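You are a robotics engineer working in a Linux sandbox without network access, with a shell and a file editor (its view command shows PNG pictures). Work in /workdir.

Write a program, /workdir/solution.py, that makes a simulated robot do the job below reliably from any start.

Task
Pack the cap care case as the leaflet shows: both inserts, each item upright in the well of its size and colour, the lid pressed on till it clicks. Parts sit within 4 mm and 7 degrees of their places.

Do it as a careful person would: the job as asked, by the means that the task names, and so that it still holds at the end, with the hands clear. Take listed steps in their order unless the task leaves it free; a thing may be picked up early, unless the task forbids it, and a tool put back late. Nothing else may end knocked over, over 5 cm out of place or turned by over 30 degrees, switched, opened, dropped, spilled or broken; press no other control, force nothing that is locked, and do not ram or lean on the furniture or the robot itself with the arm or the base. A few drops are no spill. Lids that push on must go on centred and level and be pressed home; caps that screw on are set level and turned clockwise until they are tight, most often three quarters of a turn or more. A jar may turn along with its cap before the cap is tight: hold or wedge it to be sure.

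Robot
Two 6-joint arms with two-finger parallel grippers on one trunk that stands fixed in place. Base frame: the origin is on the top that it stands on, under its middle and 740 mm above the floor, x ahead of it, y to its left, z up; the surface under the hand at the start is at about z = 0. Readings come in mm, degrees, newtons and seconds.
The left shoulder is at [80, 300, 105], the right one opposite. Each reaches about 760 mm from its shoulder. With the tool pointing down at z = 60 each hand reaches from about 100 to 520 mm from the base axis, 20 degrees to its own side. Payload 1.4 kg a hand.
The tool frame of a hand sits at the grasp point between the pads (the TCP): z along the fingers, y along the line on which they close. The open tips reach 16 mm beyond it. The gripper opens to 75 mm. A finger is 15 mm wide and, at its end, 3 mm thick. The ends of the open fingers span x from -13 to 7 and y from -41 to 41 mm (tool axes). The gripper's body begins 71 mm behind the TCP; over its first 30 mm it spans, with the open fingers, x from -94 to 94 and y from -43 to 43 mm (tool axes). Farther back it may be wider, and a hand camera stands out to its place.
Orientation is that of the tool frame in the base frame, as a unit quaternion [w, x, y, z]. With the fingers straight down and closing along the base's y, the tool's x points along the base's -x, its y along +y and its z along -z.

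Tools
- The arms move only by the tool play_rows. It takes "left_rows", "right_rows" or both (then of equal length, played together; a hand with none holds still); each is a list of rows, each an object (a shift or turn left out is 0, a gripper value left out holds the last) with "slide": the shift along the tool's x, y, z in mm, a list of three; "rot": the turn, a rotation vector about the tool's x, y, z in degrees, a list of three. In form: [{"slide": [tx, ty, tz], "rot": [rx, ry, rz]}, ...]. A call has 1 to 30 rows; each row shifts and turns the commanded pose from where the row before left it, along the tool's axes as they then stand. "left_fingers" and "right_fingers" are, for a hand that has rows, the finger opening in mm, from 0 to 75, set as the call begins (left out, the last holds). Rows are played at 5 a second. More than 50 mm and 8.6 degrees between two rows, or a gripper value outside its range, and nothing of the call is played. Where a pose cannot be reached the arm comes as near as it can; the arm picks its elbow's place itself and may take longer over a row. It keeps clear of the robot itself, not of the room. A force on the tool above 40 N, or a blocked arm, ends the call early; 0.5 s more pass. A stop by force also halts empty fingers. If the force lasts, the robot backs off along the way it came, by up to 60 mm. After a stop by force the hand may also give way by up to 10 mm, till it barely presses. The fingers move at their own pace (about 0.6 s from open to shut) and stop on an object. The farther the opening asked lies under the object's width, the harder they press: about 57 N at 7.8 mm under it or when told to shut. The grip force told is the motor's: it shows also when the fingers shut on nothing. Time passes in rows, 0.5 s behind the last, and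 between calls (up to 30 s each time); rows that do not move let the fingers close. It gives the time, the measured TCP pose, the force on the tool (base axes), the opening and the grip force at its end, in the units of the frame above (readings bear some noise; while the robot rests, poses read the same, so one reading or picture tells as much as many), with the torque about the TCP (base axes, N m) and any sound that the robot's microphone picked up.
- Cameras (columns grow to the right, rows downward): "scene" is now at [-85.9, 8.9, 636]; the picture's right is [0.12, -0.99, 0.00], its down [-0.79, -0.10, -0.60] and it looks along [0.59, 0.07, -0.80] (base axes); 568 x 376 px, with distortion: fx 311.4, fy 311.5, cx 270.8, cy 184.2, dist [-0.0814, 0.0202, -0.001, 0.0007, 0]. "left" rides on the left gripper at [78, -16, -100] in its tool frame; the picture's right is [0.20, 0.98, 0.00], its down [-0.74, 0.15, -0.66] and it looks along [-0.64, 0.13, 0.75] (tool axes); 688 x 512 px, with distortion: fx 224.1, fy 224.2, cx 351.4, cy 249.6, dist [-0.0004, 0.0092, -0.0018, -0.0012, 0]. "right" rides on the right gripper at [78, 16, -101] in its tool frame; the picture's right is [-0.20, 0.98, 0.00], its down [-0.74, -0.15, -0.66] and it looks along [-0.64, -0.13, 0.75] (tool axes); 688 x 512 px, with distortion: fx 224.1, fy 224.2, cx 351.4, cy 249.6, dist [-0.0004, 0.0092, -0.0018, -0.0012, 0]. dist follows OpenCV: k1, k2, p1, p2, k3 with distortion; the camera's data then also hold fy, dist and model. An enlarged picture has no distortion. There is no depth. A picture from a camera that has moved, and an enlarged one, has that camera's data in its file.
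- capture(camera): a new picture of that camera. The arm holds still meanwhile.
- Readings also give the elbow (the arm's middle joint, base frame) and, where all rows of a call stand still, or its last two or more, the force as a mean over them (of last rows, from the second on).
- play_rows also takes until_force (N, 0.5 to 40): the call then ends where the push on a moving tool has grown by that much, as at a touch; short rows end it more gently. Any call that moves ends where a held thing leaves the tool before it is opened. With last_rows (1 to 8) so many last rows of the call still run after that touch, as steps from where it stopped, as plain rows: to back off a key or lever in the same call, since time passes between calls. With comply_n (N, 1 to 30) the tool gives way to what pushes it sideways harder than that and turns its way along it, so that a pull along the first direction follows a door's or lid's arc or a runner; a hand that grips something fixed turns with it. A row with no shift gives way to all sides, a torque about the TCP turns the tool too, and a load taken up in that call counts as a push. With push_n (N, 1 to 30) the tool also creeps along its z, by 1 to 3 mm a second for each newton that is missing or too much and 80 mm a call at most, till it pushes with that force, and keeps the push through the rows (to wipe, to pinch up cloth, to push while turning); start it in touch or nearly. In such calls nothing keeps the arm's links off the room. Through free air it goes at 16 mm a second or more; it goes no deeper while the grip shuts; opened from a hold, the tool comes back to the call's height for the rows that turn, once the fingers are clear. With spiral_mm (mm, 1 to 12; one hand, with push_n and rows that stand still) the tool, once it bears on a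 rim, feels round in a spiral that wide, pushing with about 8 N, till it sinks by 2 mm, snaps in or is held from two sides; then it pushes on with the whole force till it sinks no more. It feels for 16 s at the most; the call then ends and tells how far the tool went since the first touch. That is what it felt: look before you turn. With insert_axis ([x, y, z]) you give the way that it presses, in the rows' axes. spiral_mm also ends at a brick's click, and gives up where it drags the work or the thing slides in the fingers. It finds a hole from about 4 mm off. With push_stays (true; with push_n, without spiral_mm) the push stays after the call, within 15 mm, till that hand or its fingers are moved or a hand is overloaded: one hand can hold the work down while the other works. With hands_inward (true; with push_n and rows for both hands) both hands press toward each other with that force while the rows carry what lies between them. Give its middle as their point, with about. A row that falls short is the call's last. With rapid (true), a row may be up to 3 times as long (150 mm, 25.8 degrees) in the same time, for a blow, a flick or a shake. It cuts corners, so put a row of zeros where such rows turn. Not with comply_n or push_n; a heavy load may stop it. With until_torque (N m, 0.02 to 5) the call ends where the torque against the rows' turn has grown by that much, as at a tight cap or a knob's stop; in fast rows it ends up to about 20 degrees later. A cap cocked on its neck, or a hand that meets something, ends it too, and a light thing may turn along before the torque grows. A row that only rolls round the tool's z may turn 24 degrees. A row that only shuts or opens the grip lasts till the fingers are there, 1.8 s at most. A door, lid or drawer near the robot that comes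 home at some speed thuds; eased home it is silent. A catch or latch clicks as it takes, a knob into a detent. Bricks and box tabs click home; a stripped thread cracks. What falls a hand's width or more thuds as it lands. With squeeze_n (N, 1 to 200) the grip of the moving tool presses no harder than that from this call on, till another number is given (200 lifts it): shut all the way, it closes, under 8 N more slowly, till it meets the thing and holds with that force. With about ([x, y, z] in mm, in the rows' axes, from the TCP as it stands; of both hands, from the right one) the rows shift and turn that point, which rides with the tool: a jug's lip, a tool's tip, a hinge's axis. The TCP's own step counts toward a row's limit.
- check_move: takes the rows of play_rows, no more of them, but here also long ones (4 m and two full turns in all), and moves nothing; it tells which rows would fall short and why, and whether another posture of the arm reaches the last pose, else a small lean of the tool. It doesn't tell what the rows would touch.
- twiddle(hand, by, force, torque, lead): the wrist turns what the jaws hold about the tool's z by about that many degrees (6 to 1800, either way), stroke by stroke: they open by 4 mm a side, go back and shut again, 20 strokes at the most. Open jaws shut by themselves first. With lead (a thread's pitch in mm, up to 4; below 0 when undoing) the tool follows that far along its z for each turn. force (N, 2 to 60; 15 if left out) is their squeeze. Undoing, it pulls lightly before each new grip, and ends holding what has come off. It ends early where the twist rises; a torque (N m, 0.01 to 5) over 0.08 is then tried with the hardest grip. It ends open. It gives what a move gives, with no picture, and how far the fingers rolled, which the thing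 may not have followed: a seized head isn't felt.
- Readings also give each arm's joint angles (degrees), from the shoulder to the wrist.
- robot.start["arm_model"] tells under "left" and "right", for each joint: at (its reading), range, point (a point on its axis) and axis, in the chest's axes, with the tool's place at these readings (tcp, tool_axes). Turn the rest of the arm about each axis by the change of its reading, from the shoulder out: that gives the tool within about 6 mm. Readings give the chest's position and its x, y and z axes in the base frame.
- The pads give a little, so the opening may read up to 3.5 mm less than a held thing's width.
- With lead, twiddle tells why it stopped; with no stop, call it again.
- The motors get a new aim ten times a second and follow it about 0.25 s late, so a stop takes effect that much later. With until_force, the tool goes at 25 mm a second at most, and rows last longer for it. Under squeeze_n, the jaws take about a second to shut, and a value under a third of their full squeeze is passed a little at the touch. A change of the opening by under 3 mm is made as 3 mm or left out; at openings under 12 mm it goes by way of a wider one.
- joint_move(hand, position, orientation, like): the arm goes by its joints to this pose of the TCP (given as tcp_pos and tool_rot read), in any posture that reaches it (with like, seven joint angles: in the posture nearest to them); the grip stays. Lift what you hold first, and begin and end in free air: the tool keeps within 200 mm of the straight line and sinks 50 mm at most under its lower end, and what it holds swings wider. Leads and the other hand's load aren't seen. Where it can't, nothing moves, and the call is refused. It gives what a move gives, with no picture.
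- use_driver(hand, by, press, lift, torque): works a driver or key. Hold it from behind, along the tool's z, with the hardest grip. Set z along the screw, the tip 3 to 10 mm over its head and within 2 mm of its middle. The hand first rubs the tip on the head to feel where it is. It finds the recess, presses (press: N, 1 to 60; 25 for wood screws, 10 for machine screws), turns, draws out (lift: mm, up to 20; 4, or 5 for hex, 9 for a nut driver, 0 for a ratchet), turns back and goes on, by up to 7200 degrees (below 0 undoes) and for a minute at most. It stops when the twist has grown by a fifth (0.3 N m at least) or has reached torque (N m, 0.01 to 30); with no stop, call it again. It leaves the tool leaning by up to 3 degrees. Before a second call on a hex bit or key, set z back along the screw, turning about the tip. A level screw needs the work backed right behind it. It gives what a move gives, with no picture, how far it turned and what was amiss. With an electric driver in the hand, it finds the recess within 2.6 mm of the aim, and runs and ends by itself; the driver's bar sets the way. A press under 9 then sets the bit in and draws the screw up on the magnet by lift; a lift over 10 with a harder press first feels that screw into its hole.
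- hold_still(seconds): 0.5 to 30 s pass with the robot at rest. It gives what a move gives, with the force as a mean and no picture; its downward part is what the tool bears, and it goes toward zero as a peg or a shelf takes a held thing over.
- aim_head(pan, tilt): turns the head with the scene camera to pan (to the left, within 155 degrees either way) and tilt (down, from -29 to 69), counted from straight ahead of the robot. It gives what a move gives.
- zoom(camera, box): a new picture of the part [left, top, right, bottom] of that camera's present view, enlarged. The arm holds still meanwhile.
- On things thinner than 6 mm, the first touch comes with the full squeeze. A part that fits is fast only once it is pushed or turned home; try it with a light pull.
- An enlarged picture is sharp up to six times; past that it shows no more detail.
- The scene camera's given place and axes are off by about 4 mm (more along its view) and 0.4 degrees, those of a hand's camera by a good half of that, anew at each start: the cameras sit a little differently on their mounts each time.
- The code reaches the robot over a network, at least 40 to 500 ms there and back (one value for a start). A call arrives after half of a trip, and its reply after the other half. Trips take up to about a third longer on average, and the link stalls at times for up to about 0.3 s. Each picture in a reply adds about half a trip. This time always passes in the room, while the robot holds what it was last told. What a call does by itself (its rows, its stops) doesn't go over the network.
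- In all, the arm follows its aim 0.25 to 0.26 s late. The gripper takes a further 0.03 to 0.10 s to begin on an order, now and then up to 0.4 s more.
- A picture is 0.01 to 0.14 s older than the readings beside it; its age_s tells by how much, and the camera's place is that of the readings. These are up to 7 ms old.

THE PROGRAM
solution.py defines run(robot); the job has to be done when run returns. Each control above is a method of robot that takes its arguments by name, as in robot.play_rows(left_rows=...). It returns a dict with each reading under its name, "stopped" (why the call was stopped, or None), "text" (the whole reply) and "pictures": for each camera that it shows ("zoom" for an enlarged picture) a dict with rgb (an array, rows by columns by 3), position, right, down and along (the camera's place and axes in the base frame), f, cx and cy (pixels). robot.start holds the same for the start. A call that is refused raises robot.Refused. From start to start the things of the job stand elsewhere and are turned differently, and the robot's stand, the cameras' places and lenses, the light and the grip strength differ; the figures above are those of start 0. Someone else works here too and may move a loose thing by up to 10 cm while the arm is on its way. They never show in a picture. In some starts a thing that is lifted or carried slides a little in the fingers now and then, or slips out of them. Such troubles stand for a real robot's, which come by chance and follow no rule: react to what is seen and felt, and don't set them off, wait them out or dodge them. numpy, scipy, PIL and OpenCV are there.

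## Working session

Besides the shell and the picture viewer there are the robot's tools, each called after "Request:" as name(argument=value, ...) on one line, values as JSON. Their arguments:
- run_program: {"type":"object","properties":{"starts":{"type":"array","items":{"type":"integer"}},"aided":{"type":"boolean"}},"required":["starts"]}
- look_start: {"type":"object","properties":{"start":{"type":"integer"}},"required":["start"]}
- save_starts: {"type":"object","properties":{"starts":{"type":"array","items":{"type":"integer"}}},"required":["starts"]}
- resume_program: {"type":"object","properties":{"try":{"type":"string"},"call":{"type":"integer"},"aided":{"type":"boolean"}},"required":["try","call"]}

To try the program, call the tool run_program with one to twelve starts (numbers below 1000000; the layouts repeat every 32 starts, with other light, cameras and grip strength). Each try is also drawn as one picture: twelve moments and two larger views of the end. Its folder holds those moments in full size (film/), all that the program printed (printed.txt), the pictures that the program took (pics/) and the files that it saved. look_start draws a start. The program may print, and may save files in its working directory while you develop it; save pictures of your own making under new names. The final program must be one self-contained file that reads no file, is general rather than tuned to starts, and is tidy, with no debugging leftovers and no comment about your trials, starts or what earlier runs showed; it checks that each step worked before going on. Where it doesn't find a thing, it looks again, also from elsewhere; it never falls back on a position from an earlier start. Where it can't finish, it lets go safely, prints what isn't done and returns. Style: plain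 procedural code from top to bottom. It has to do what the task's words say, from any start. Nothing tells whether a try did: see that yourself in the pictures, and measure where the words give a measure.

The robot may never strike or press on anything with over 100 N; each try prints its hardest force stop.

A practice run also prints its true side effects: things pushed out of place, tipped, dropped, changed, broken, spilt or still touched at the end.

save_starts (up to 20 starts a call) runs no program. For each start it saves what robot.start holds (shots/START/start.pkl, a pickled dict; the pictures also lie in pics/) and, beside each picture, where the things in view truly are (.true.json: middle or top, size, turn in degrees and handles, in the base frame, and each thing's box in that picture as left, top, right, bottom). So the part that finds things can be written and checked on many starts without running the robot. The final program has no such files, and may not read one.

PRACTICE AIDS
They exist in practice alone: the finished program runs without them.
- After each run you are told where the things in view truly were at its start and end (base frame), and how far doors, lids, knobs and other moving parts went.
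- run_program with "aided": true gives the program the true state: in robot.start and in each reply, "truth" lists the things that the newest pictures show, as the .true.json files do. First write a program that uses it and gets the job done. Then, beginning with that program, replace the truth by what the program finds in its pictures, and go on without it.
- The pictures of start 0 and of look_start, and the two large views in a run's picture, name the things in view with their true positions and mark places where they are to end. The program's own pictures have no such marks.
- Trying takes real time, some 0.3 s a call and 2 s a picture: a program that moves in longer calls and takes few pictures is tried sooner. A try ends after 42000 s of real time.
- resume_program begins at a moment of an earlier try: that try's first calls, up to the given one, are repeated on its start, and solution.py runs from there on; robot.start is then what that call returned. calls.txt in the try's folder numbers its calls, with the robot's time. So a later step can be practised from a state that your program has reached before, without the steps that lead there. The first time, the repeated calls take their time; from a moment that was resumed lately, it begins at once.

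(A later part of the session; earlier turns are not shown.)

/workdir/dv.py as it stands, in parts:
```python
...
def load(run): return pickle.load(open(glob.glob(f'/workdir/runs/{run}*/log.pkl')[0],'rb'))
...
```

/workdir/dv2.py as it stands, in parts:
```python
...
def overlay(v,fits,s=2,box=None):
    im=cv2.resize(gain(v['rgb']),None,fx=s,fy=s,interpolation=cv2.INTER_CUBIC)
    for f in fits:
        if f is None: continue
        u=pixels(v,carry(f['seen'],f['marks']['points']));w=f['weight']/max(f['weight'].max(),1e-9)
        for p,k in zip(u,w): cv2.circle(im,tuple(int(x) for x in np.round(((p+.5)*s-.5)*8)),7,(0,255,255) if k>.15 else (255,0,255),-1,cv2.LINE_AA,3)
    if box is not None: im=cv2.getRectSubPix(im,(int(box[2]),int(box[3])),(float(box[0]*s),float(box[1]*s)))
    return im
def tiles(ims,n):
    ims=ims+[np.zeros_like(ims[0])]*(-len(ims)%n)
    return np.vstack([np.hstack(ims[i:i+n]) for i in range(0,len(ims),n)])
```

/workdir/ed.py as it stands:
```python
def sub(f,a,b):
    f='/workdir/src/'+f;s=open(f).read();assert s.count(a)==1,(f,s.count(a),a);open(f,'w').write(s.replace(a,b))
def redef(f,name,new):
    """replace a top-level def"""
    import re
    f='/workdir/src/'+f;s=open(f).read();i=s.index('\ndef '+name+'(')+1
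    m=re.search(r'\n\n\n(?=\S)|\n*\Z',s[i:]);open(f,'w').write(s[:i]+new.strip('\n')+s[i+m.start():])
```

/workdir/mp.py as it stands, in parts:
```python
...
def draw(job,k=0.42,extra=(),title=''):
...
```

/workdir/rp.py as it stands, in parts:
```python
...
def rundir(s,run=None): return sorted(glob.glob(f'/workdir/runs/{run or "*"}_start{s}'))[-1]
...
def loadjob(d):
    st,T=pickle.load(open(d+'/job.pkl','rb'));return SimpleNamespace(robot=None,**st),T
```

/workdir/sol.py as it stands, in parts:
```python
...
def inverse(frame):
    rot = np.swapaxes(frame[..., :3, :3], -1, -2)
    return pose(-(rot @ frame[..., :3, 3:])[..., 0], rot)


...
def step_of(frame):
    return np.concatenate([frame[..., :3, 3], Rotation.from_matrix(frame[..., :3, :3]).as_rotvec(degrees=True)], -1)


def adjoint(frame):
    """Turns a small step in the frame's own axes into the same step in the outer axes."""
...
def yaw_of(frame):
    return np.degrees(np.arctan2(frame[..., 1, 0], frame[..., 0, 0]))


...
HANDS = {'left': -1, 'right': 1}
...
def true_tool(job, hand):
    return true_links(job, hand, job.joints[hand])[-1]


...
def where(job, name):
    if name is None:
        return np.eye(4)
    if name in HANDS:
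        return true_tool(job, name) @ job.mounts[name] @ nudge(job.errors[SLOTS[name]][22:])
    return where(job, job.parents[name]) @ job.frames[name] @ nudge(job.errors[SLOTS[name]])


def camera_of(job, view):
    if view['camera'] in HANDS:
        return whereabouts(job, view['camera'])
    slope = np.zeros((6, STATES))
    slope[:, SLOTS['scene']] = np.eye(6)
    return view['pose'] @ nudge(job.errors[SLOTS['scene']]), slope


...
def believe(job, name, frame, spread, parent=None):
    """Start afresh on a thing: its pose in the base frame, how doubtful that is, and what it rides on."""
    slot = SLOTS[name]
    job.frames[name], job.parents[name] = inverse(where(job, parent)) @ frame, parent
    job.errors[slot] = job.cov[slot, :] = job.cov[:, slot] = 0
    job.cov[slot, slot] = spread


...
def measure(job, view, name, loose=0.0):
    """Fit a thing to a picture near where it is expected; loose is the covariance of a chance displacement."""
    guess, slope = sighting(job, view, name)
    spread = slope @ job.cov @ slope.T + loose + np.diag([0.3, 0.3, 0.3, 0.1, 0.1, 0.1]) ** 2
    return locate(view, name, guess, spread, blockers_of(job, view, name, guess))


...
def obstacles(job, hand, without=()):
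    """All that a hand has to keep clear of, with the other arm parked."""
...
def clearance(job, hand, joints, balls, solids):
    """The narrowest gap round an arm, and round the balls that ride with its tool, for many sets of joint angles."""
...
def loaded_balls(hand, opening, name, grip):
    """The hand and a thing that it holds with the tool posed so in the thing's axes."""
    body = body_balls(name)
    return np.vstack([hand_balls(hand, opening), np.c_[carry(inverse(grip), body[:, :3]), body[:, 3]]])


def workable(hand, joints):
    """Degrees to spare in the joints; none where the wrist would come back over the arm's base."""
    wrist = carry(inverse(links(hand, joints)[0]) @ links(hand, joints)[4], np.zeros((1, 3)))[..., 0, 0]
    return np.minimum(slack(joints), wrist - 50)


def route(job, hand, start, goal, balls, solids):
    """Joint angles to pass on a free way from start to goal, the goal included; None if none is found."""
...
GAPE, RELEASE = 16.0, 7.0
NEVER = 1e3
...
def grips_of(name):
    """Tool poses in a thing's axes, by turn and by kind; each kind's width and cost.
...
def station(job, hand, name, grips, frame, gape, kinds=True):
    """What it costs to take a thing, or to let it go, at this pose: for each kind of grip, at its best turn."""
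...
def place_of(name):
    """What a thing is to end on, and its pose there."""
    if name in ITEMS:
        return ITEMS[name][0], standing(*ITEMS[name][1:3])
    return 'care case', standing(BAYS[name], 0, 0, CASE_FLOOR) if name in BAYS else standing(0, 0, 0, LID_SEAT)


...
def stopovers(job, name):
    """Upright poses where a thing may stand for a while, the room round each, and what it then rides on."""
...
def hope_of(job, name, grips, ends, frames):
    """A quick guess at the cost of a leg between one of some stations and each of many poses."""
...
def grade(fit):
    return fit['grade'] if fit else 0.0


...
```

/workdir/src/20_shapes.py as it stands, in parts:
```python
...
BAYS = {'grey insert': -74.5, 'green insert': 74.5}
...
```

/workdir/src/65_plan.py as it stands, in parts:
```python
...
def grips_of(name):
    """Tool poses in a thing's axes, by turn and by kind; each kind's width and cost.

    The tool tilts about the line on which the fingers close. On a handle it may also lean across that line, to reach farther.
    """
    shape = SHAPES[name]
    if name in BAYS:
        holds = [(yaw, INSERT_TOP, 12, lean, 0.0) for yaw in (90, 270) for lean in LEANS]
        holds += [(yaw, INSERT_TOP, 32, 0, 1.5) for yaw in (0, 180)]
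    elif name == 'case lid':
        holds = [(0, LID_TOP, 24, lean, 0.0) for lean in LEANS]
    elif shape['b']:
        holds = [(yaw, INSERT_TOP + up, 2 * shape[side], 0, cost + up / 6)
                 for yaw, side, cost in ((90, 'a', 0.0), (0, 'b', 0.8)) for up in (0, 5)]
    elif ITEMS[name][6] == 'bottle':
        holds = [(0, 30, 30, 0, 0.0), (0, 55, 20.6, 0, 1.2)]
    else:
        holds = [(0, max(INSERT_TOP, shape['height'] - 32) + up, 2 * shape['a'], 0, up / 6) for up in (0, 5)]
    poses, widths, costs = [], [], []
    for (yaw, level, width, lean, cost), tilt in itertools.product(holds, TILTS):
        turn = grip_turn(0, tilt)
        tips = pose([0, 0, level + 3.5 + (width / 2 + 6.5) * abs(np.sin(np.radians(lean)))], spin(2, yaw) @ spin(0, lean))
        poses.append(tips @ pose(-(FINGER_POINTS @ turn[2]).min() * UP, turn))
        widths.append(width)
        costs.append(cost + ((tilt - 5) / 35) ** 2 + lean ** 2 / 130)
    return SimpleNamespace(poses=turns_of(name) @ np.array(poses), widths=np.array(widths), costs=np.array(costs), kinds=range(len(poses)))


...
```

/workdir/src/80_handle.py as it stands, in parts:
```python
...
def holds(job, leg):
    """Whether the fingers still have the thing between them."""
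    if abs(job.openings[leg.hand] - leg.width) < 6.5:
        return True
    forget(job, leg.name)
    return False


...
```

```bash
cd /workdir && cat rp.py mp.py | head -80; cat > h9.py <<'E'
from rp import *
s=53
job,T=loadjob(rundir(s,'01[567]'));job.mishaps=[]
order=sorted(BAYS,key=lambda n:-(where(job,'care case')@place_of(n)[1])[1,3]);print(order)
for n in order:
    if n=='green insert': break
    p,l=place_of(n);believe(job,n,where(job,p)@l,np.eye(6),p);job.packed.append(n)
n='green insert';g=grips_of(n);p,l=place_of(n)
print(where(job,n)[:3,3],yaw_of(where(job,n)),where(job,p)[:3,3],yaw_of(where(job,p)))
takes=[station(job,h,n,g,where(job,n),GAPE) for h in HANDS];puts=[station(job,h,n,g,where(job,p)@l,RELEASE) for h in HANDS]
def d(k): G=g.poses[0,k];return (int(yaw_of(G)),round(float(np.degrees(np.arctan2(-G[2,0],-G[2,2])))),round(float(np.degrees(np.arcsin(G[2,1])))))
for t in takes+puts: print(t.hand,t.rise,[(k,d(k),round(t.costs[k],1)) for k in np.flatnonzero(t.costs<NEVER)][:12])
frames,room,parents=stopovers(job,n);print(len(frames))
h1=hope_of(job,n,g,takes,frames);h2=hope_of(job,n,g,puts,frames)
print((h1<NEVER).sum(),(h2<NEVER).sum(),((h1+h2)<NEVER).sum())
for i in np.argsort(h1+h2)[:20]: print(frames[i,:2,3],yaw_of(frames[i]),room[i],h1[i],h2[i])
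E
OMP_NUM_THREADS=1 timeout 500 python3 h9.py; python3 mp.py 53
```

```text
from dv2 import *
import os
def rundir(s,run=None): return sorted(glob.glob(f'/workdir/runs/{run or "*"}_start{s}'))[-1]
class Replay:
    def __init__(s,d): s.log=pickle.load(open(d+'/log.pkl','rb'));s.start=s.log[0][2];s.i=1;s.Refused=Exception
    def __getattr__(s,k):
        def f(**kw):
            assert s.log[s.i][0]==k,(s.i,k,s.log[s.i][0]);s.i+=1;return s.log[s.i-1][2]
        return f
def loadjob(d):
    st,T=pickle.load(open(d+'/job.pkl','rb'));return SimpleNamespace(robot=None,**st),T
from rp import *
def draw(job,k=0.42,extra=(),title=''):
    W,H=int(1650*k),int(800*k);im=np.full((H,W,3),235,np.uint8)
    P=lambda p:np.int32(np.round(np.c_[(780-p[:,1])*k,(760-p[:,0])*k]))
    g=table_grid(10).reshape(-1,3)
    for p in P(g[(job.bare<-0.5).ravel()]): cv2.circle(im,tuple(map(int,p)),1,(200,200,200),-1)
    for n in job.frames:
        sh=SHAPES[n];a,b=sh['a'],sh['b']
        pts=contour(a,0,3)[0] if b==0 else np.array([[a,b,0],[-a,b,0],[-a,-b,0],[a,-b,0]],float)
        if n=='leaflet': pts=np.array([[-23.5,-110,0],[125,-110,0],[125,310,0],[-23.5,310,0]],float)
        col=COLOURS[ITEMS[n][5]] if n in ITEMS else COLOURS[sh['patch'][3]] if sh['patch'] else (150,100,50)
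        f=where(job,n)
        cv2.polylines(im,[P(carry(f,pts))],True,(0,0,0),1)
        if n not in('case lid','leaflet'): cv2.fillPoly(im,[P(carry(f,pts))],col)
        if n in LARGE[:4]: cv2.polylines(im,[P(carry(f,[[0,0,0],[0,-b,0]]))],False,(255,0,0),1)
    for h in HANDS: cv2.circle(im,tuple(map(int,P(arm_base(h)[None])[0])),int(40*k),(0,0,0),-1)
    for pts in extra: cv2.polylines(im,[P(pts)],True,(255,0,255),1)
    cv2.polylines(im,[P(np.array([[0,job.walls[1][1,3],0],[-job.walls[0][3,3],job.walls[1][1,3],0],[-job.walls[0][3,3],800,0]]))],False,(0,0,0),2)
    cv2.putText(im,title,(5,H-8),0,.6,(0,0,0),1)
    return im
if __name__=='__main__':
    cv2.imwrite('pics/m.png',tiles([draw(loadjob(rundir(int(s),'01[567]'))[0],title=f'{s} ({int(s)%32})') for s in sys.argv[1:]],2)[...,::-1])
['grey insert', 'green insert']
[ 533.75 -750.43    0.05] -87.67770718888802 [ 324.72 -276.77   -0.24] -85.08132601441292
left 22.0 []
right 22.0 [(np.int64(47), (-71, 50, -16), np.float64(1.9)), (np.int64(70), (-68, 44, -24), np.float64(0.4)), (np.int64(71), (-64, 50, -24), np.float64(0.5)), (np.int64(93), (-67, 38, -32), np.float64(0.3)), (np.int64(94), (-62, 44, -32), np.float64(0.3)), (np.int64(95), (-57, 50, -32), np.float64(0.4))]
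left 43.0 []
right 43.0 [(np.int64(3), (-90, -12, 0), np.float64(1.2)), (np.int64(4), (-90, 0, 0), np.float64(0.0)), (np.int64(5), (-90, 8, 0), np.float64(0.0)), (np.int64(6), (-90, 16, 0), np.float64(0.0)), (np.int64(7), (-90, 24, 0), np.float64(0.1)), (np.int64(8), (-90, 31, 0), np.float64(0.1)), (np.int64(9), (-90, 38, 0), np.float64(0.7)), (np.int64(10), (-90, 44, 0), np.float64(2.1)), (np.int64(11), (-90, 50, 0), np.float64(4.2)), (np.int64(15), (-91, -12, -8), np.float64(2.4)), (np.int64(16), (-90, 0, -8), np.float64(1.5)), (np.int64(17), (-88, 8, -8), np.float64(1.5))]
4702
415 761 395
[  90. -720.] -165.00000000000003 11.0625 5.550844733636099 0.044027796695926116
[  90. -700.] -165.00000000000003 31.0625 5.551993064671204 0.043477994392424585
[  90. -680.] -165.00000000000003 51.0625 5.55363112485295 0.04289182793242025
[  70. -640.] -165.00000000000003 60.0 5.549524271474568 0.04762495538933106
[  70. -660.] -165.00000000000003 60.0 5.5490915475903275 0.04814825338598476
[  70. -620.] -165.00000000000003 43.90019989013672 5.550412565937769 0.04705221505553027
[  70. -680.] -165.00000000000003 51.0625 5.548954025714493 0.04862798464276647
[  70. -700.] -165.00000000000003 31.0625 5.5490093473742315 0.04906918341641119
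[  90. -660.] -165.00000000000003 51.92588424682617 5.555946927238655 0.04226659779168779
[  70. -720.] -165.00000000000003 11.0625 5.549190724779725 0.0494761740790327
[ 110. -720.] -165.00000000000003 11.0625 5.559130883127089 0.04031002750483357
[  90. -640.] -165.00000000000003 46.85199737548828 5.559214746311018 0.041599697106237433
[ 110. -700.] -165.00000000000003 31.0625 5.562402712750839 0.039210938552717345
[  90. -620.] -165.00000000000003 42.1271858215332 5.563843565812462 0.04088884497756112
[ 110. -680.] -165.00000000000003 38.031497955322266 5.566663525682987 0.03861249510913781
[  70. -600.] -165.00000000000003 24.351423263549805 5.55990681809541 0.046423164987052616
[  50. -620.] -165.00000000000003 38.43168258666992 5.551341667860996 0.05524325722435907
[  50. -640.] -165.00000000000003 57.90067672729492 5.5520902528547715 0.055459844671200194
[  50. -660.] -165.00000000000003 60.0 5.552800964337401 0.055654613460717685
[  50. -680.] -165.00000000000003 51.0625 5.553466003832515 0.05583069678262142
```

View /workdir/pics/m.png

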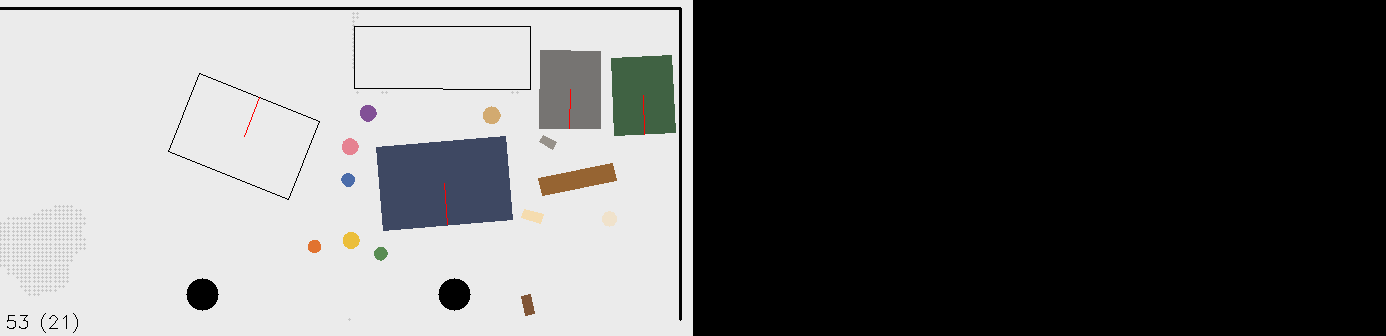

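```bash
cd /workdir && cat >> h9.py <<'E'
np.set_printoptions(precision=1,suppress=True,linewidth=170)
take=takes[1];print([w[:,3] for w in job.walls])
for i in np.argsort(h1+h2)[[2,4]]:
    put=station(job,'right',n,g,frames[i],RELEASE,take.costs<NEVER)
    for k in np.flatnonzero(take.costs<NEVER):
        balls=loaded_balls('right',12,n,take.grips[k]);sol=obstacles(job,'right',[n])
        e=np.array([take.above[k],put.above[k]])
        t=time.time();r=route(job,'right',e[0],e[1],balls,sol) if put.costs[k]<NEVER else 0
        print(k,put.costs[k],e,clearance(job,'right',e,balls,sol),workable('right',e),r is not None,time.time()-t)
E
OMP_NUM_THREADS=1 timeout 500 python3 h9.py | tail -26
```

```text
[  50. -680.] -165.00000000000003 51.0625 5.553466003832515 0.05583069678262142
[array([1500., 1500., 1000., -740., 1500.,   50.]), array([1500., -840., 1000.,  500., 1500.,   50.]), array([1500., 1500., 1000.,  500., -995.,   50.])]
47 1000.0351097438971 [[-48.2  68.1  26.4  43.2  60.4 -46. ]
 [-79.1  -3.5 137.1  -1.8  96.2 -15.4]] [13.9 22. ] [ 2.4 37.9] True 0.0016007423400878906
70 1000.1360051973695 [[-45.4  62.2  37.2  37.5  70.6 -49.7]
 [-74.2  -0.2 131.7   5.6 106.8 -16.9]] [13.9 22. ] [13.2 43.3] True 0.0016214847564697266
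71 1000.1138107677363 [[-46.8  57.3  49.5  26.3  65.  -49.3]
 [-74.9  -2.8 138.3  -4.5 104.5 -19.2]] [13.9 22. ] [25.5 36.7] True 0.0015676021575927734
93 1000.320699319113 [[-42.3  58.6  44.9  32.2  81.3 -52.7]
 [-69.7   4.6 126.   12.5 117.3 -16.7]] [13.9 22. ] [20.9 49. ] True 0.0015592575073242188
94 1000.2860695393464 [[-43.9  54.5  55.   22.6  75.4 -53.1]
 [-70.2   1.2 133.    2.2 115.1 -20.2]] [13.9 22. ] [31. 42.] True 0.001569509506225586
95 1000.2456599651937 [[-45.4  52.   62.4  14.2  69.4 -53. ]
 [-71.   -1.4 139.5  -8.2 112.4 -23.4]] [13.9 22. ] [38.4 35.5] True 0.001550436019897461
47 1000.0305701666346 [[-48.2  68.1  26.4  43.2  60.4 -46. ]
 [-82.5  -9.  141.8  -1.3  93.6 -17.6]] [13.9 18.2] [ 2.4 33.2] True 0.0016207695007324219
70 1000.1165015992942 [[-45.4  62.2  37.2  37.5  70.6 -49.7]
 [-77.   -5.8 137.    5.2 104.8 -18.9]] [13.9 18.8] [13.2 38. ] True 0.0016009807586669922
71 1000.0947276021192 [[-46.8  57.3  49.5  26.3  65.  -49.3]
 [-78.   -8.6 143.4  -4.3 102.  -21.1]] [13.9 18.1] [25.5 31.6] True 0.0016047954559326172
93 1000.2955018729198 [[-42.3  58.6  44.9  32.2  81.3 -52.7]
 [-71.9  -1.1 132.   11.2 115.8 -18.6]] [13.9 20.7] [20.9 43. ] True 0.0015311241149902344
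94 1000.2580576482712 [[-43.9  54.5  55.   22.6  75.4 -53.1]
 [-72.6  -4.6 138.6   1.5 113.4 -22. ]] [13.9 18.6] [31.  36.4] True 0.001516580581665039
95 1000.2162155755072 [[-45.4  52.   62.4  14.2  69.4 -53. ]
 [-73.7  -7.3 145.   -8.4 110.3 -25.2]] [13.9 18. ] [38.4 30. ] True 0.0015475749969482422
```

```bash
cd /workdir && cat > p.py <<'E'
from ed import *
sub('65_plan.py',"""        widths.append(width)
""","""        widths.append(width + round(min(14, 14 * width / 24 + 7) * abs(np.sin(np.radians(lean)))))
""")
sub('65_plan.py',"round(min(14, 14 * width / 24 + 7) * abs(np.sin(np.radians(lean))))","abs(lean) / 4")
sub('80_handle.py',"if abs(job.openings[leg.hand] - leg.width) < 6.5:","if 4 < job.openings[leg.hand] < leg.width + 8:")
E
python3 p.py && ./build.sh spy.py e18.py && (OMP_NUM_THREADS=1 nohup python3 h8.py 53 32 > /tmp/a.txt 2>&1 &)
```

```text
(no output)
```

Request:
run_program(starts=[69,64,82,84], aided=true)

```text
start 69: the program ran to its end; ended at 120 s after 53 calls; force stops 0; side effects: case lid is still touched; picture: runs/033_start69/film.png
truly, at the start (base frame, mm): care case middle [328.0, 34.0, 16.0], turned -97.0 degrees; grey insert middle [596.0, -262.0, 21.0], turned -93.0 degrees; wash bottle middle [215.0, 326.0, 39.0], turned -62.0 degrees; rinse bottle middle [374.0, 276.0, 39.0], turned 28.0 degrees; proofer bottle middle [137.0, 233.0, 39.0], turned -68.0 degrees; wax jar middle [170.0, -25.0, 22.0], turned 106.0 degrees; paste jar middle [339.0, 529.0, 22.0], turned -23.0 degrees; balm jar middle [461.0, 250.0, 22.0], turned -93.0 degrees; green insert middle [593.0, -441.0, 21.0], turned -89.0 degrees; red fabric pen middle [319.0, -182.0, 44.0], turned -83.0 degrees; black fabric pen middle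 [324.0, -227.0, 44.0], turned -83.0 degrees; purple fabric pen middle [330.0, -271.0, 44.0], turned -83.0 degrees; teal fabric pen middle [335.0, -316.0, 44.0], turned -83.0 degrees; suede eraser middle [449.0, -312.0, 22.0], turned -74.0 degrees; sweatband tape middle [361.0, -409.0, 21.0], turned -37.0 degrees; felt brush middle [452.0, -190.0, 22.0], turned -101.0 degrees
truly, at the end (base frame, mm): care case middle [328.0, 34.0, 16.0], turned -97.0 degrees; grey insert middle [596.0, -262.0, 21.0], turned -93.0 degrees; wash bottle middle [215.0, 326.0, 39.0], turned -62.0 degrees; rinse bottle middle [374.0, 276.0, 39.0], turned 28.0 degrees; proofer bottle middle [137.0, 233.0, 39.0], turned -68.0 degrees; wax jar middle [170.0, -25.0, 22.0], turned 106.0 degrees; paste jar middle [339.0, 529.0, 22.0], turned -23.0 degrees; balm jar middle [461.0, 250.0, 22.0], turned -93.0 degrees; green insert middle [593.0, -441.0, 21.0], turned -89.0 degrees; red fabric pen middle [319.0, -182.0, 44.0], turned -83.0 degrees; black fabric pen middle [324.0, -227.0, 44.0], turned -83.0 degrees; purple fabric pen middle [330.0, -271.0, 44.0], turned -83.0 degrees; teal fabric pen middle [335.0, -316.0, 44.0], turned -83.0 degrees; suede eraser middle [449.0, -312.0, 22.0], turned -74.0 degrees; sweatband tape middle [361.0, -409.0, 21.0], turned -37.0 degrees; felt brush middle [452.0, -190.0, 22.0], turned -101.0 degrees
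missing []

start 64: the program ran to its end; ended at 118 s after 49 calls; force stops 0; side effects: case lid is still touched; picture: runs/033_start64/film.png
truly, at the start (base frame, mm): care case middle [349.0, 182.0, 16.0], turned -91.0 degrees; grey insert middle [533.0, -165.0, 21.0], turned -93.0 degrees; wash bottle middle [171.0, 244.0, 39.0], turned 99.0 degrees; rinse bottle middle [493.0, 334.0, 39.0], turned -136.0 degrees; proofer bottle middle [239.0, 504.0, 39.0], turned -73.0 degrees; wax jar middle [324.0, 600.0, 22.0], turned 83.0 degrees; balm jar middle [329.0, 396.0, 22.0], turned 19.0 degrees; green insert middle [548.0, -349.0, 21.0], turned -90.0 degrees; red fabric pen middle [342.0, -100.0, 44.0], turned -79.0 degrees; black fabric pen middle [351.0, -144.0, 44.0], turned -79.0 degrees; purple fabric pen middle [360.0, -188.0, 44.0], turned -79.0 degrees; teal fabric pen middle [369.0, -232.0, 44.0], turned -79.0 degrees; suede eraser middle [154.0, 67.0, 22.0], turned -112.0 degrees; sweatband tape middle [150.0, -108.0, 21.0], turned 87.0 degrees; felt brush middle [188.0, -297.0, 22.0], turned 178.0 degrees; stain soap middle [142.0, -205.0, 22.0], turned 37.0 degrees
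truly, at the end (base frame, mm): care case middle [349.0, 182.0, 16.0], turned -91.0 degrees; grey insert middle [533.0, -165.0, 21.0], turned -93.0 degrees; wash bottle middle [171.0, 244.0, 39.0], turned 99.0 degrees; rinse bottle middle [493.0, 334.0, 39.0], turned -136.0 degrees; proofer bottle middle [239.0, 504.0, 39.0], turned -73.0 degrees; paste jar middle [186.0, 387.0, 22.0], turned 6.0 degrees; balm jar middle [329.0, 396.0, 22.0], turned 19.0 degrees; green insert middle [548.0, -349.0, 21.0], turned -90.0 degrees; red fabric pen middle [342.0, -100.0, 44.0], turned -79.0 degrees; black fabric pen middle [351.0, -144.0, 44.0], turned -79.0 degrees; purple fabric pen middle [360.0, -188.0, 44.0], turned -79.0 degrees; teal fabric pen middle [369.0, -232.0, 44.0], turned -79.0 degrees; suede eraser middle [154.0, 67.0, 22.0], turned -112.0 degrees; sweatband tape middle [150.0, -108.0, 21.0], turned 87.0 degrees; lint refill middle [244.0, -123.0, 30.0], turned -5.0 degrees; case lid middle [123.0, 670.0, 74.0], turned 58.0 degrees
missing []

start 82: the program ran to its end; ended at 85 s after 45 calls; force stops 0; side effects: none; picture: runs/033_start82/film.png
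truly, at the start (base frame, mm): care case middle [320.0, 135.0, 16.0], turned -94.0 degrees; grey insert middle [602.0, -175.0, 21.0], turned 87.0 degrees; wash bottle middle [261.0, 398.0, 39.0], turned 36.0 degrees; rinse bottle middle [386.0, 344.0, 39.0], turned -85.0 degrees; proofer bottle middle [257.0, 499.0, 39.0], turned 124.0 degrees; wax jar middle [483.0, 107.0, 22.0], turned 69.0 degrees; paste jar middle [79.0, 465.0, 22.0], turned 114.0 degrees; balm jar middle [177.0, 532.0, 22.0], turned 128.0 degrees; green insert middle [510.0, -350.0, 21.0], turned -90.0 degrees; red fabric pen middle [296.0, -115.0, 44.0], turned -78.0 degrees; black fabric pen middle [305.0, -159.0, 44.0], turned -78.0 degrees; purple fabric pen middle [314.0, -203.0, 44.0], turned -78.0 degrees; teal fabric pen middle [324.0, -247.0, 44.0], turned -78.0 degrees; suede eraser middle [406.0, -78.0, 22.0], turned 85.0 degrees; sweatband tape middle [133.0, -96.0, 21.0], turned -59.0 degrees; felt brush middle [424.0, -203.0, 22.0], turned -27.0 degrees
truly, at the end (base frame, mm): care case middle [320.0, 135.0, 16.0], turned -94.0 degrees; grey insert middle [602.0, -175.0, 21.0], turned 87.0 degrees; wash bottle middle [261.0, 398.0, 39.0], turned 36.0 degrees; rinse bottle middle [386.0, 344.0, 39.0], turned -85.0 degrees; proofer bottle middle [257.0, 499.0, 39.0], turned 124.0 degrees; wax jar middle [483.0, 107.0, 22.0], turned 69.0 degrees; green insert middle [510.0, -350.0, 21.0], turned -90.0 degrees; red fabric pen middle [296.0, -115.0, 44.0], turned -78.0 degrees; black fabric pen middle [305.0, -159.0, 44.0], turned -78.0 degrees; purple fabric pen middle [314.0, -203.0, 44.0], turned -78.0 degrees; teal fabric pen middle [324.0, -247.0, 44.0], turned -78.0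 degrees; suede eraser middle [406.0, -78.0, 22.0], turned 85.0 degrees; sweatband tape middle [133.0, -96.0, 21.0], turned -59.0 degrees; felt brush middle [424.0, -203.0, 22.0], turned -27.0 degrees; stain soap middle [310.0, -325.0, 22.0], turned 177.0 degrees; lint refill middle [134.0, -248.0, 30.0], turned 106.0 degrees
missing []

start 84: the program ran to its end; ended at 162 s after 95 calls; force stops 0; side effects: none; picture: runs/033_start84/film.png
truly, at the start (base frame, mm): care case middle [317.0, -187.0, 16.0], turned -92.0 degrees; grey insert middle [497.0, -476.0, 21.0], turned -92.0 degrees; wash bottle middle [148.0, 175.0, 39.0], turned 135.0 degrees; rinse bottle middle [296.0, 64.0, 39.0], turned -79.0 degrees; proofer bottle middle [214.0, 181.0, 39.0], turned 59.0 degrees; wax jar middle [483.0, -238.0, 22.0], turned 132.0 degrees; paste jar middle [158.0, 103.0, 22.0], turned -80.0 degrees; balm jar middle [417.0, 25.0, 22.0], turned 108.0 degrees; green insert middle [499.0, -639.0, 21.0], turned -90.0 degrees; red fabric pen middle [318.0, -429.0, 44.0], turned -98.0 degrees; black fabric pen middle [312.0, -474.0, 44.0], turned -98.0 degrees; purple fabric pen middle [305.0, -518.0, 44.0], turned -98.0 degrees; teal fabric pen middle [299.0, -563.0, 44.0], turned -98.0 degrees; suede eraser middle [286.0, -649.0, 22.0], turned -154.0 degrees; sweatband tape middle [157.0, -462.0, 21.0], turned -127.0 degrees; felt brush middle [108.0, -589.0, 22.0], turned 88.0 degrees
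truly, at the end (base frame, mm): care case middle [317.0, -187.0, 16.0], turned -92.0 degrees; grey insert middle [497.0, -476.0, 21.0], turned -92.0 degrees; wash bottle middle [148.0, 175.0, 39.0], turned 135.0 degrees; rinse bottle middle [296.0, 64.0, 39.0], turned -79.0 degrees; proofer bottle middle [214.0, 181.0, 39.0], turned 59.0 degrees; wax jar middle [483.0, -238.0, 22.0], turned 132.0 degrees; paste jar middle [158.0, 103.0, 22.0], turned -80.0 degrees; balm jar middle [417.0, 25.0, 22.0], turned 108.0 degrees; green insert middle [499.0, -639.0, 21.0], turned -90.0 degrees; red fabric pen middle [318.0, -429.0, 44.0], turned -98.0 degrees; black fabric pen middle [312.0, -474.0, 44.0], turned -98.0 degrees; purple fabric pen middle [305.0, -518.0, 44.0], turned -98.0 degrees; teal fabric pen middle [299.0, -563.0, 44.0], turned -98.0 degrees; suede eraser middle [286.0, -649.0, 22.0], turned -154.0 degrees; sweatband tape middle [157.0, -462.0, 21.0], turned -127.0 degrees; felt brush middle [108.0, -589.0, 22.0], turned 88.0 degrees
missing []
```

```bash
cd /workdir; cat /tmp/a.txt; for s in 69 64 82 84; do echo == $s; cut -c1-230 runs/033_start$s/notes.txt; done
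```

```text
53 21 12s green:Rr t50 L16 c5.6 | case :Rr t50 c1.8
32 0 13s grey :Br t24 c0.8 | case :Rl t8 L24 c5.3
== 69
[33] snap
[33] PLAN case lid left 7 tilt 24 lean 0 w 24 cost 0.7 care case [ 0.  0. 18.] 3s None [548.1 443.5  -0.1]
[33]   doubt 13.3
[36]   check left case lid 0.75/0.7 [-0. -0. -0.  0. -0.  0.] cam 13.7
[38]   check left case lid 0.66/0.7 0.66/0.7 [-0. -0. -0. -0.  0.  0.] cam 0.9
[39]   glide err [-0.4  0.2 -0.4  0.  -0.3 -0.1]
[40]   glide err [ 0.2  0.5 -1.8 -0.1 -0.4 -0.2]
[41]   check left case lid 0.61/0.7 0.61/0.7 [ 0. -0. -0. -0. -0.  0.] cam 0.8
[42]   glide err [-0.8  0.3  0.2 -0.2 -0.2 -0. ]
[44]   glide err [ 5.1 -1.3  5.   0.4  1.2 -0.1]
[45]   check left case lid 0.55/0.6 0.55/0.6 0.55/0.6 [ 0.6  0.7 -0.5 -0.2 -0.2 -0.2] cam 0.2
[45] take 23.7 None [-0.4  0.  -1.1  0.2 -0.1 -0.3]
[45]   doubt 3.0
[47]   check left case lid 0.77/0.5 [-0.1 -0.1 -0.1 -0.1 -0.   0.1] cam 0.0
[47]   check left care case 0.52/0.7 0.56/0.7 [ 0. -0.  0.  0.  0.  0.] cam 6.1
[49]   check scene case lid 0.62/0.7 0.65/0.7 0.67/0.7 [-0.4 -1.2 -0.9 -0.1  0.7 -0.9] cam 0.0
[49]   check scene care case 0.66/1.0 0.65/1.0 [-0.  0.  0.  0. -0. -0.] cam 0.0
[51]   check left case lid 0.78/0.6 [ 0.5  0.6  0.8 -0.  -0.7  0.7] cam 0.4
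[51]   check left care case 0.71/0.5 [ 0. -0.  0. -0. -0.  0.] cam 3.5
[53]   check scene case lid 0.60/0.7 0.64/0.7 0.67/0.7 [ 1.  -6.  -3.3 -1.6 -0.4  0.5] cam 0.0
[53]   check scene care case 0.65/0.9 0.66/0.9 [-0.  0.  0.  0.  0.  0.] cam 0.0
[53] PUT FAILED None [335.8  37.6  49.3]
[53] NO PLAN case lid None [335.8  37.6  49.3]
[53] snap
== 64
[33] snap
[33] PLAN case lid left 77 tilt 8 lean 24 w 30 cost 5.3 None [110. 640.  -0.] 4s None [546.6 553.7  -0.2]
[33]   doubt 14.2
[36]   check left case lid 0.75/0.7 [ 0.  -0.1 -0.  -0.  -0.   0. ] cam 5.6
[38]   check left case lid 0.75/0.7 [ 0. -0. -0.  0. -0.  0.] cam 0.9
[39]   glide err [-1.1 -1.7  2.9  0.3 -0.1  0.1]
[40]   glide err [ 0.4  2.1 -6.  -0.4 -0.   0.1]
[41]   check left case lid 0.73/0.7 [ 0. -0. -0. -0. -0.  0.] cam 0.3
[42]   glide err [-0.7 -0.1 -3.8 -0.6 -0.1  0.2]
[44]   glide err [  2.2 -11.1   7.3   2.2  -0.1  -0.4]
[45]   CHECK FAILED left case lid 0.40/0.6 0.39/0.6 0.28/0.6 [0. 0. 0. 0. 0. 0.] cam 0.0
[45] TAKE FAILED 25.9 None [-1.  -0.2 -4.9 -0.6  0.2 -0.6]
[45] PLAN case lid left held tilt 8 lean 24 w 27 cost 0.2 None [110. 660.  -0.] 4s None [536.6 550.4  10.2]
[45]   doubt 5.0
[46] MOVED wax jar [324.0, 600.0, 22.0] 83.0 -> [273.0, 570.0, 22.0] 157.0 tilt 0
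[47]   CHECK FAILED left case lid 0.22/0.5 0.25/0.6 0.27/0.5 [0. 0. 0. 0. 0. 0.] cam 0.0
[49]   CHECK FAILED scene case lid 0.29/0.6 0.43/0.6 0.45/0.6 [0. 0. 0. 0. 0. 0.] cam 0.0
[49] PUT FAILED None [130.2 662.5  29.1]
[49] NO PLAN case lid None [130.2 662.5  29.1]
[49] snap
== 82
[45] snap
[45] NO PLAN case lid None [552.2 635.4  -0.1]
[45] snap
== 84
[34] snap
[34] PLAN case lid left 9 tilt 38 lean 0 w 24 cost 3.9 care case [ 0.  0. 18.] 0s None [453.3 378.9  -0.1]
[34]   doubt 9.6
[37]   check left case lid 0.79/0.7 [ 0. -0. -0.  0. -0.  0.] cam 2.9
[39]   check left case lid 0.77/0.7 [-0. -0. -0. -0.  0. -0.] cam 1.6
[40]   glide err [ 0.8  1.6  2.9  0.   0.2 -0.6]
[41]   check left case lid 0.73/0.7 [ 0. -0. -0. -0.  0.  0.] cam 0.9
[42]   glide err [-1.6  1.   1.4  0.1  0.1  0.2]
[44]   glide err [ 5.1 -1.4  5.4  0.7  0.4 -0.7]
[45]   check left case lid 0.67/0.6 0.67/0.6 0.35/0.6 [-0.2 -1.2 -0.  -0.  -0.1 -0.1] cam 0.2
[45] take 23.8 None [-1.1 -0.   0.1  0.  -0.   0. ]
[45]   doubt 4.8
[47]   check left case lid 0.76/0.6 [ 0.1 -0.   0.  -0.  -0.   0. ] cam 0.0
[47]   check left care case 0.69/0.6 0.69/0.6 [ 0.  0.  0. -0. -0. -0.] cam 7.3
[49]   check scene case lid 0.62/0.7 0.63/0.7 0.63/0.7 [-1.2  0.6 -0.1 -0.2 -0.1  0. ] cam 0.1
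[49]   check scene care case 0.65/0.9 0.65/0.9 [-0.   0.1  0.  -0.  -0.  -0. ] cam 0.0
[51]   check left case lid 0.75/0.6 [ 0.1  0.   0.  -0.  -0.   0. ] cam 0.1
[51]   check left care case 0.69/0.5 0.69/0.5 [-0.4  0.2  0.1 -0.  -0.  -0. ] cam 6.6
[53]   CHECK FAILED scene case lid 0.34/0.7 0.47/0.7 0.47/0.7 [0. 0. 0. 0. 0. 0.] cam 0.0
[53]   check scene care case 0.66/0.9 0.66/0.9 [ 0.2  0.1  0.   0.  -0.   0. ] cam 0.0
[54]   glide to 19 [ 4.7  2.  27.8  0.7 -2.4  0.3] -> [-0.3  0.7 11.6  0.7 -0.4 -0. ] [-4.0, 4.4, -5.8]
[55]   check left case lid 0.73/0.6 [ 0. -0.  0. -0.  0.  0.] cam 0.0
[55]   check left care case 0.70/0.6 0.70/0.6 [ 0.   0.1 -0.  -0.   0.   0. ] cam 2.6
[57]   check scene case lid 0.63/0.7 0.71/0.7 [-1.1  2.3  1.5 -0.1 -0.1  0.2] cam 0.0
[57]   check scene care case 0.61/0.8 0.61/0.8 [-0.1 -0.1  0.  -0.   0.  -0. ] cam 0.0
[58]   glide to 19 [-1.2  5.8 16.4  0.6 -0.3  0.2] -> [-0.6 -0.4 22.3  0.1 -0.   0.1] [1.5, -2.0, -0.4]
[59]   check left case lid 0.68/0.6 0.69/0.6 0.70/0.6 [-0.3 -1.8 -1.6 -0.   0.1 -0.1] cam 0.4
[59]   check left care case 0.71/0.5 [ 0.  0. -0. -0.  0.  0.] cam 1.4
[60]   glide to 19 [-0.9  0.2 22.6  0.2  0.3 -0.1] -> [-0.5 -3.1 17.  -0.2 -0.1 -0.2] [-2.3, 3.3, -3.6]
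[61]   check left case lid 0.75/0.6 [ 0.3 -0.   0.1 -0.   0.   0. ] cam 0.1
[61]   check left care case 0.65/0.5 0.65/0.5 [ 0.  0. -0. -0.  0.  0.] cam 1.0
[62]   glide to 19 [ 0.2 -1.6 18.4 -0.2  0.2 -0.2] -> [-0.9 -2.4 21.5 -0.3  0.2 -0.3] [4.9, -6.3, 0.1]
[63]   check left case lid 0.70/0.6 0.72/0.6 0.72/0.6 [ 0.2 -0.   0.  -0.   0.   0. ] cam 0.0
[63]   check left care case 0.70/0.5 0.70/0.5 [ 0.  0. -0. -0.  0. -0.] cam 1.5
[64]   glide to 19 [ 0.4 -1.6 22.8 -0.3  0.3 -0.1] -> [-0.4 -1.9 18.  -0.1  0.  -0. ] [1.5, -0.6, -1.8]
[65]   check left case lid 0.75/0.6 [ 0.2  0.   0.  -0.   0.   0. ] cam 0.0
[65]   check left care case 0.66/0.5 0.66/0.5 [ 0. -0.  0. -0.  0. -0.] cam 1.0
[66]   glide to 19 [ 0.5 -1.2 18.6 -0.1  0.1  0. ] -> [-0.5 -0.7 14.6  0.1 -0.2 -0.2] [2.6, -2.9, -1.2]
[67]   glide to 7 [-0.5 -0.7 14.6  0.1 -0.2 -0.2] -> [-0.6 -1.   6.7 -0.2 -0.  -0.1] [5.9, -6.3, 1.0]
[68]   glide to -1 [-0.6 -1.   6.7 -0.2 -0.  -0.1] -> [ 0.2 -2.1  2.1 -0.4 -0.1  0.2] [-3.1, 5.1, -3.3]
[69]   glide to -1 [ 0.2 -2.1  2.1 -0.4 -0.1  0.2] -> [-1.1 -0.7  2.5 -0.3  0.6  0. ] [5.0, -6.4, 1.5]
[71]   glide err [-12.2  -0.6  -5.8  -0.5  -2.2   0.5]
[72]   check left case lid 0.83/0.7 [-0.   0.1  0.   0.   0.  -0.1] cam 0.8
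[72] put None [ 316.6 -186.2   18.1]
[72] snap
[75] lid [ 0.  -0.1 18. ] None
[76]   glide err [-0.9  0.1 -4.6  0.   0.2  0. ]
[77] press 4 [-0.7 -0.1 -2.6  0.  -0.4  0.1] [1.8, 0.2, 6.5] 
[78] press 8 [-0.7  0.2 -2.5  0.1 -1.1  0.1] [-0.6, -0.4, 7.6] 
[79] press 12 [-0.8 -0.  -2.3  0.1 -1.2  0.1] [0.0, 0.0, 11.2] 
[80] press 16 [-0.5  0.1 -2.   0.1 -1.8  0.1] [1.3, 0.0, 14.1] 
[81] press 20 [-0.3 -0.1 -1.8 -0.  -2.5  0.1] [-1.4, -0.3, 15.2] 
[82] press 24 [-0.2 -0.  -1.7  0.1 -3.   0.1] [-1.3, -1.0, 17.4] 
[83] press 28 [-0.6 -0.1 -1.8  0.2 -3.5  0.1] [-2.0, -0.9, 19.7] 
[84] TEXT heard: snap
[84] press 32 [ 0.5 -0.4 -0.9  0.1 -3.8  0.1] [-2.0, -1.3, 21.8] 
[85] press 36 [ 0.7 -0.1  0.6  0.1 -3.8  0.1] [-2.5, -1.5, 23.9] 
[86] press 40 [ 1.   0.4  1.9  0.1 -3.9 -0.1] [-2.0, -2.1, 25.4] 
[87] press 44 [ 2.  -0.4  3.   0.1 -3.9  0.1] [-3.6, -1.8, 27.1] 
[88] press 48 [ 2.6  0.2  3.3  0.1 -4.2 -0.1] [-4.5, -1.8, 29.3] 
[89] press 52 [ 2.7  0.2  3.4  0.  -4.5  0. ] [-5.6, -2.5, 32.4] 
[90] press 56 [ 2.6  0.2  3.5  0.  -4.6  0. ] [-5.8, -2.7, 33.9] 
[92]   check right care case 0.80/0.6 [-0.  0. -0.  0.  0.  0.] cam 1.9
[92]   check right case lid 0.77/0.8 [ 0.4 -1.8  0.   0.  -0.  -0.3] cam 0.4
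[92] lid [ -0.3   1.8  18.    0.    0.  179.6] None None
[94]   check scene care case 0.64/0.9 0.65/0.9 [-0.1 -0.   0.   0.  -0.   0. ] cam 0.0
[94]   check scene case lid 0.65/0.8 0.72/0.8 [-0.6  0.7  0.3  0.1 -0.4  1. ] cam 0.0
[94] lid [   0.3    1.    18.3   -0.6   -0.3 -179.4] None None
```

```bash
cd /workdir && ls runs/033_start64 runs/033_start64/film; cat wk.py; python3 wk.py 033_start64/weak45 033_start64/weak47 033_start64/weak49 033_start84/weak53
```

```text
runs/033_start64:
calls.txt
film
film.png
job.pkl
log.pkl
notes.txt
pics
printed.txt
snap33.pkl
snap49.pkl
solution.py
weak45_case.pkl
weak47_case.pkl
weak49_case.pkl

runs/033_start64/film:
00_0s.png
01_6s.png
02_17s.png
03_18s.png
04_41s.png
05_48s.png
06_67s.png
07_76s.png
08_92s.png
09_97s.png
10_114s.png
11_118s.png
from rp import *
ims=[]
for f in sys.argv[1:]:
    st,v,n,a,t=pickle.load(open(glob.glob(f'runs/{f}*.pkl')[0],'rb'));job=SimpleNamespace(**st)
    v['tones']={};v['smooth']=cv2.GaussianBlur(v['image'],(0,0),.7)
    fit=measure(job,v,n,a[0]);im=overlay(v,[fit],1);ims.append(cv2.resize(im,(688,512)))
    print(f,n,fit and {k:round(float(fit[k]),2) for k in('support','colour','share')},t and (t['centre'],t['yaw'],t['tilt']))
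cv2.imwrite('pics/m.png',tiles(ims,2)[...,::-1])
033_start64/weak45 case lid {'support': 0.46, 'colour': 0.44, 'share': 0.58} None
033_start64/weak47 case lid {'support': 0.3, 'colour': 0.39, 'share': 0.55} None
033_start64/weak49 case lid {'support': 0.49, 'colour': 0.55, 'share': 0.62} None
033_start84/weak53 case lid {'support': 0.5, 'colour': 0.75, 'share': 0.71} None
```

View /workdir/pics/m.png

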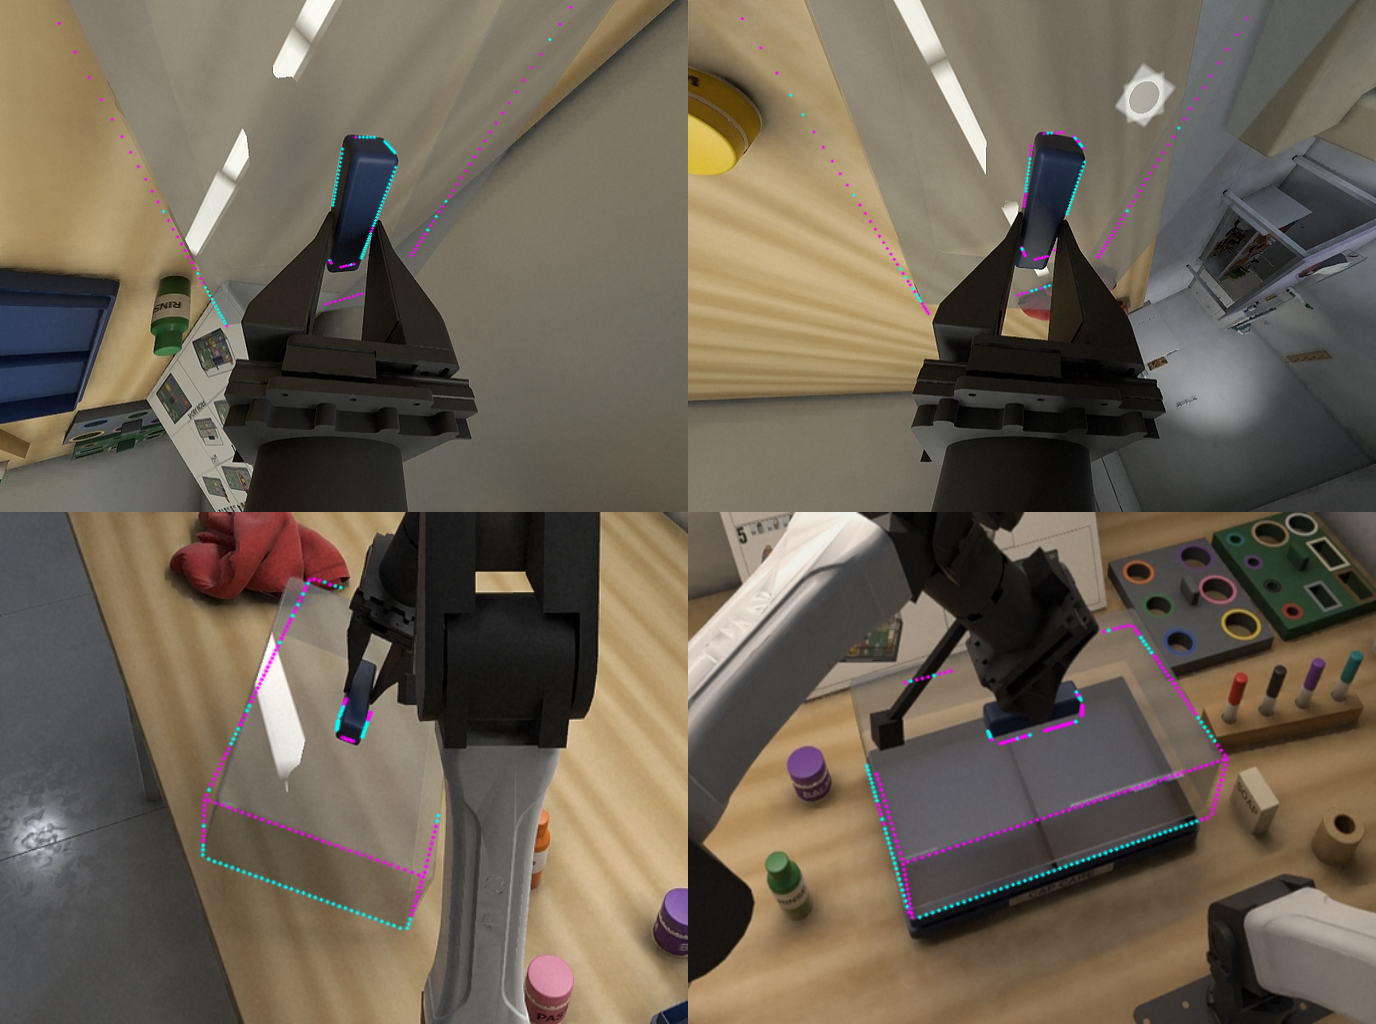

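```bash
cd /workdir && cat > h10.py <<'E'
from rp import *
np.set_printoptions(precision=1,suppress=True,linewidth=170)
ims=[]
for f in ['033_start64/weak45','033_start64/weak47']:
    st,v,n,a,t=pickle.load(open(glob.glob(f'runs/{f}*.pkl')[0],'rb'));job=SimpleNamespace(**st)
    v['tones']={};v['smooth']=cv2.GaussianBlur(v['image'],(0,0),.7)
    g=inverse(where(job,n))@true_tool(job,'left');A=adjoint(g)
    fit=measure(job,v,n,A@np.diag([3,1,3,12,5,2])**2@A.T)
    g2=inverse(fit['seen'])@inverse(camera_of(job,v)[0])@true_tool(job,'left')
    print(grade(fit),step_of(inverse(g)@g2),np.degrees(np.arcsin([g[2,1],g2[2,1]])))
    ims.append(cv2.resize(overlay(v,[fit],1),(688,512)))
cv2.imwrite('pics/m.png',tiles(ims,2)[...,::-1])
st,T=pickle.load(open('runs/033_start82/snap45.pkl','rb'));job=SimpleNamespace(**st)
n='case lid';g=grips_of(n);p,l=place_of(n)
print(where(job,n)[:3,3],yaw_of(where(job,n)),[w[:,3] for w in job.walls])
takes=[station(job,h,n,g,where(job,n),GAPE) for h in HANDS];puts=[station(job,h,n,g,where(job,p)@l,RELEASE) for h in HANDS]
def d(k): G=g.poses[0,k];return (round(float(np.degrees(np.arctan2(-G[2,0],-G[2,2])))),round(float(np.degrees(np.arcsin(G[2,1])))))
for t in takes+puts: print(t.hand,t.rise,[(d(k),float(round(t.costs[k],1))) for k in np.flatnonzero(t.costs<NEVER)][:12])
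frames,room,parents=stopovers(job,n);print(len(frames))
h1=hope_of(job,n,g,takes,frames);h2=hope_of(job,n,g,puts,frames)
print((h1<NEVER).sum(),(h2<NEVER).sum(),((h1+h2)<NEVER).sum())
import mp;cv2.imwrite('pics/m.png',np.vstack([tiles(ims,2),cv2.resize(mp.draw(job),(1376,667))])[...,::-1])
E
OMP_NUM_THREADS=1 timeout 500 python3 h10.py
```

```text
0.6610512879645764 [ 2.   4.3  0.5  8.2  0.3 -1.1] [24.5 16.2]
0.4054397928886408 [ 1.1  5.3 -6.  15.2  3.9  1.3] [24.5  9.5]
[552.2 635.4  -0.1] 120.42857076218068 [array([1500., 1500., 1000., -745., 1500.,   50.]), array([1500., -440., 1000.,  500., 1500.,   50.]), array([1500., 1500., 1000.,  500., -995.,   50.])]
left 22.0 []
right 22.0 []
left 33.0 [((-38, 0), 1.9), ((-30, 0), 1.1), ((-22, 0), 1.0), ((-12, 0), 1.2), ((0, 0), 2.0), ((8, 0), 1.0), ((16, 0), 0.6), ((24, 0), 0.6), ((31, 0), 0.8), ((38, 0), 1.7), ((44, 0), 3.2), ((50, 0), 5.5)]
right 33.0 [((31, 0), 0.2), ((38, 0), 0.8), ((44, 0), 2.2), ((50, 0), 4.3), ((24, -8), 1.5), ((31, -8), 1.6), ((38, -8), 2.3), ((44, -8), 3.7), ((50, -8), 5.8), ((31, 8), 1.8), ((38, 8), 2.6), ((44, 8), 4.0)]
1400
0 990 0
```

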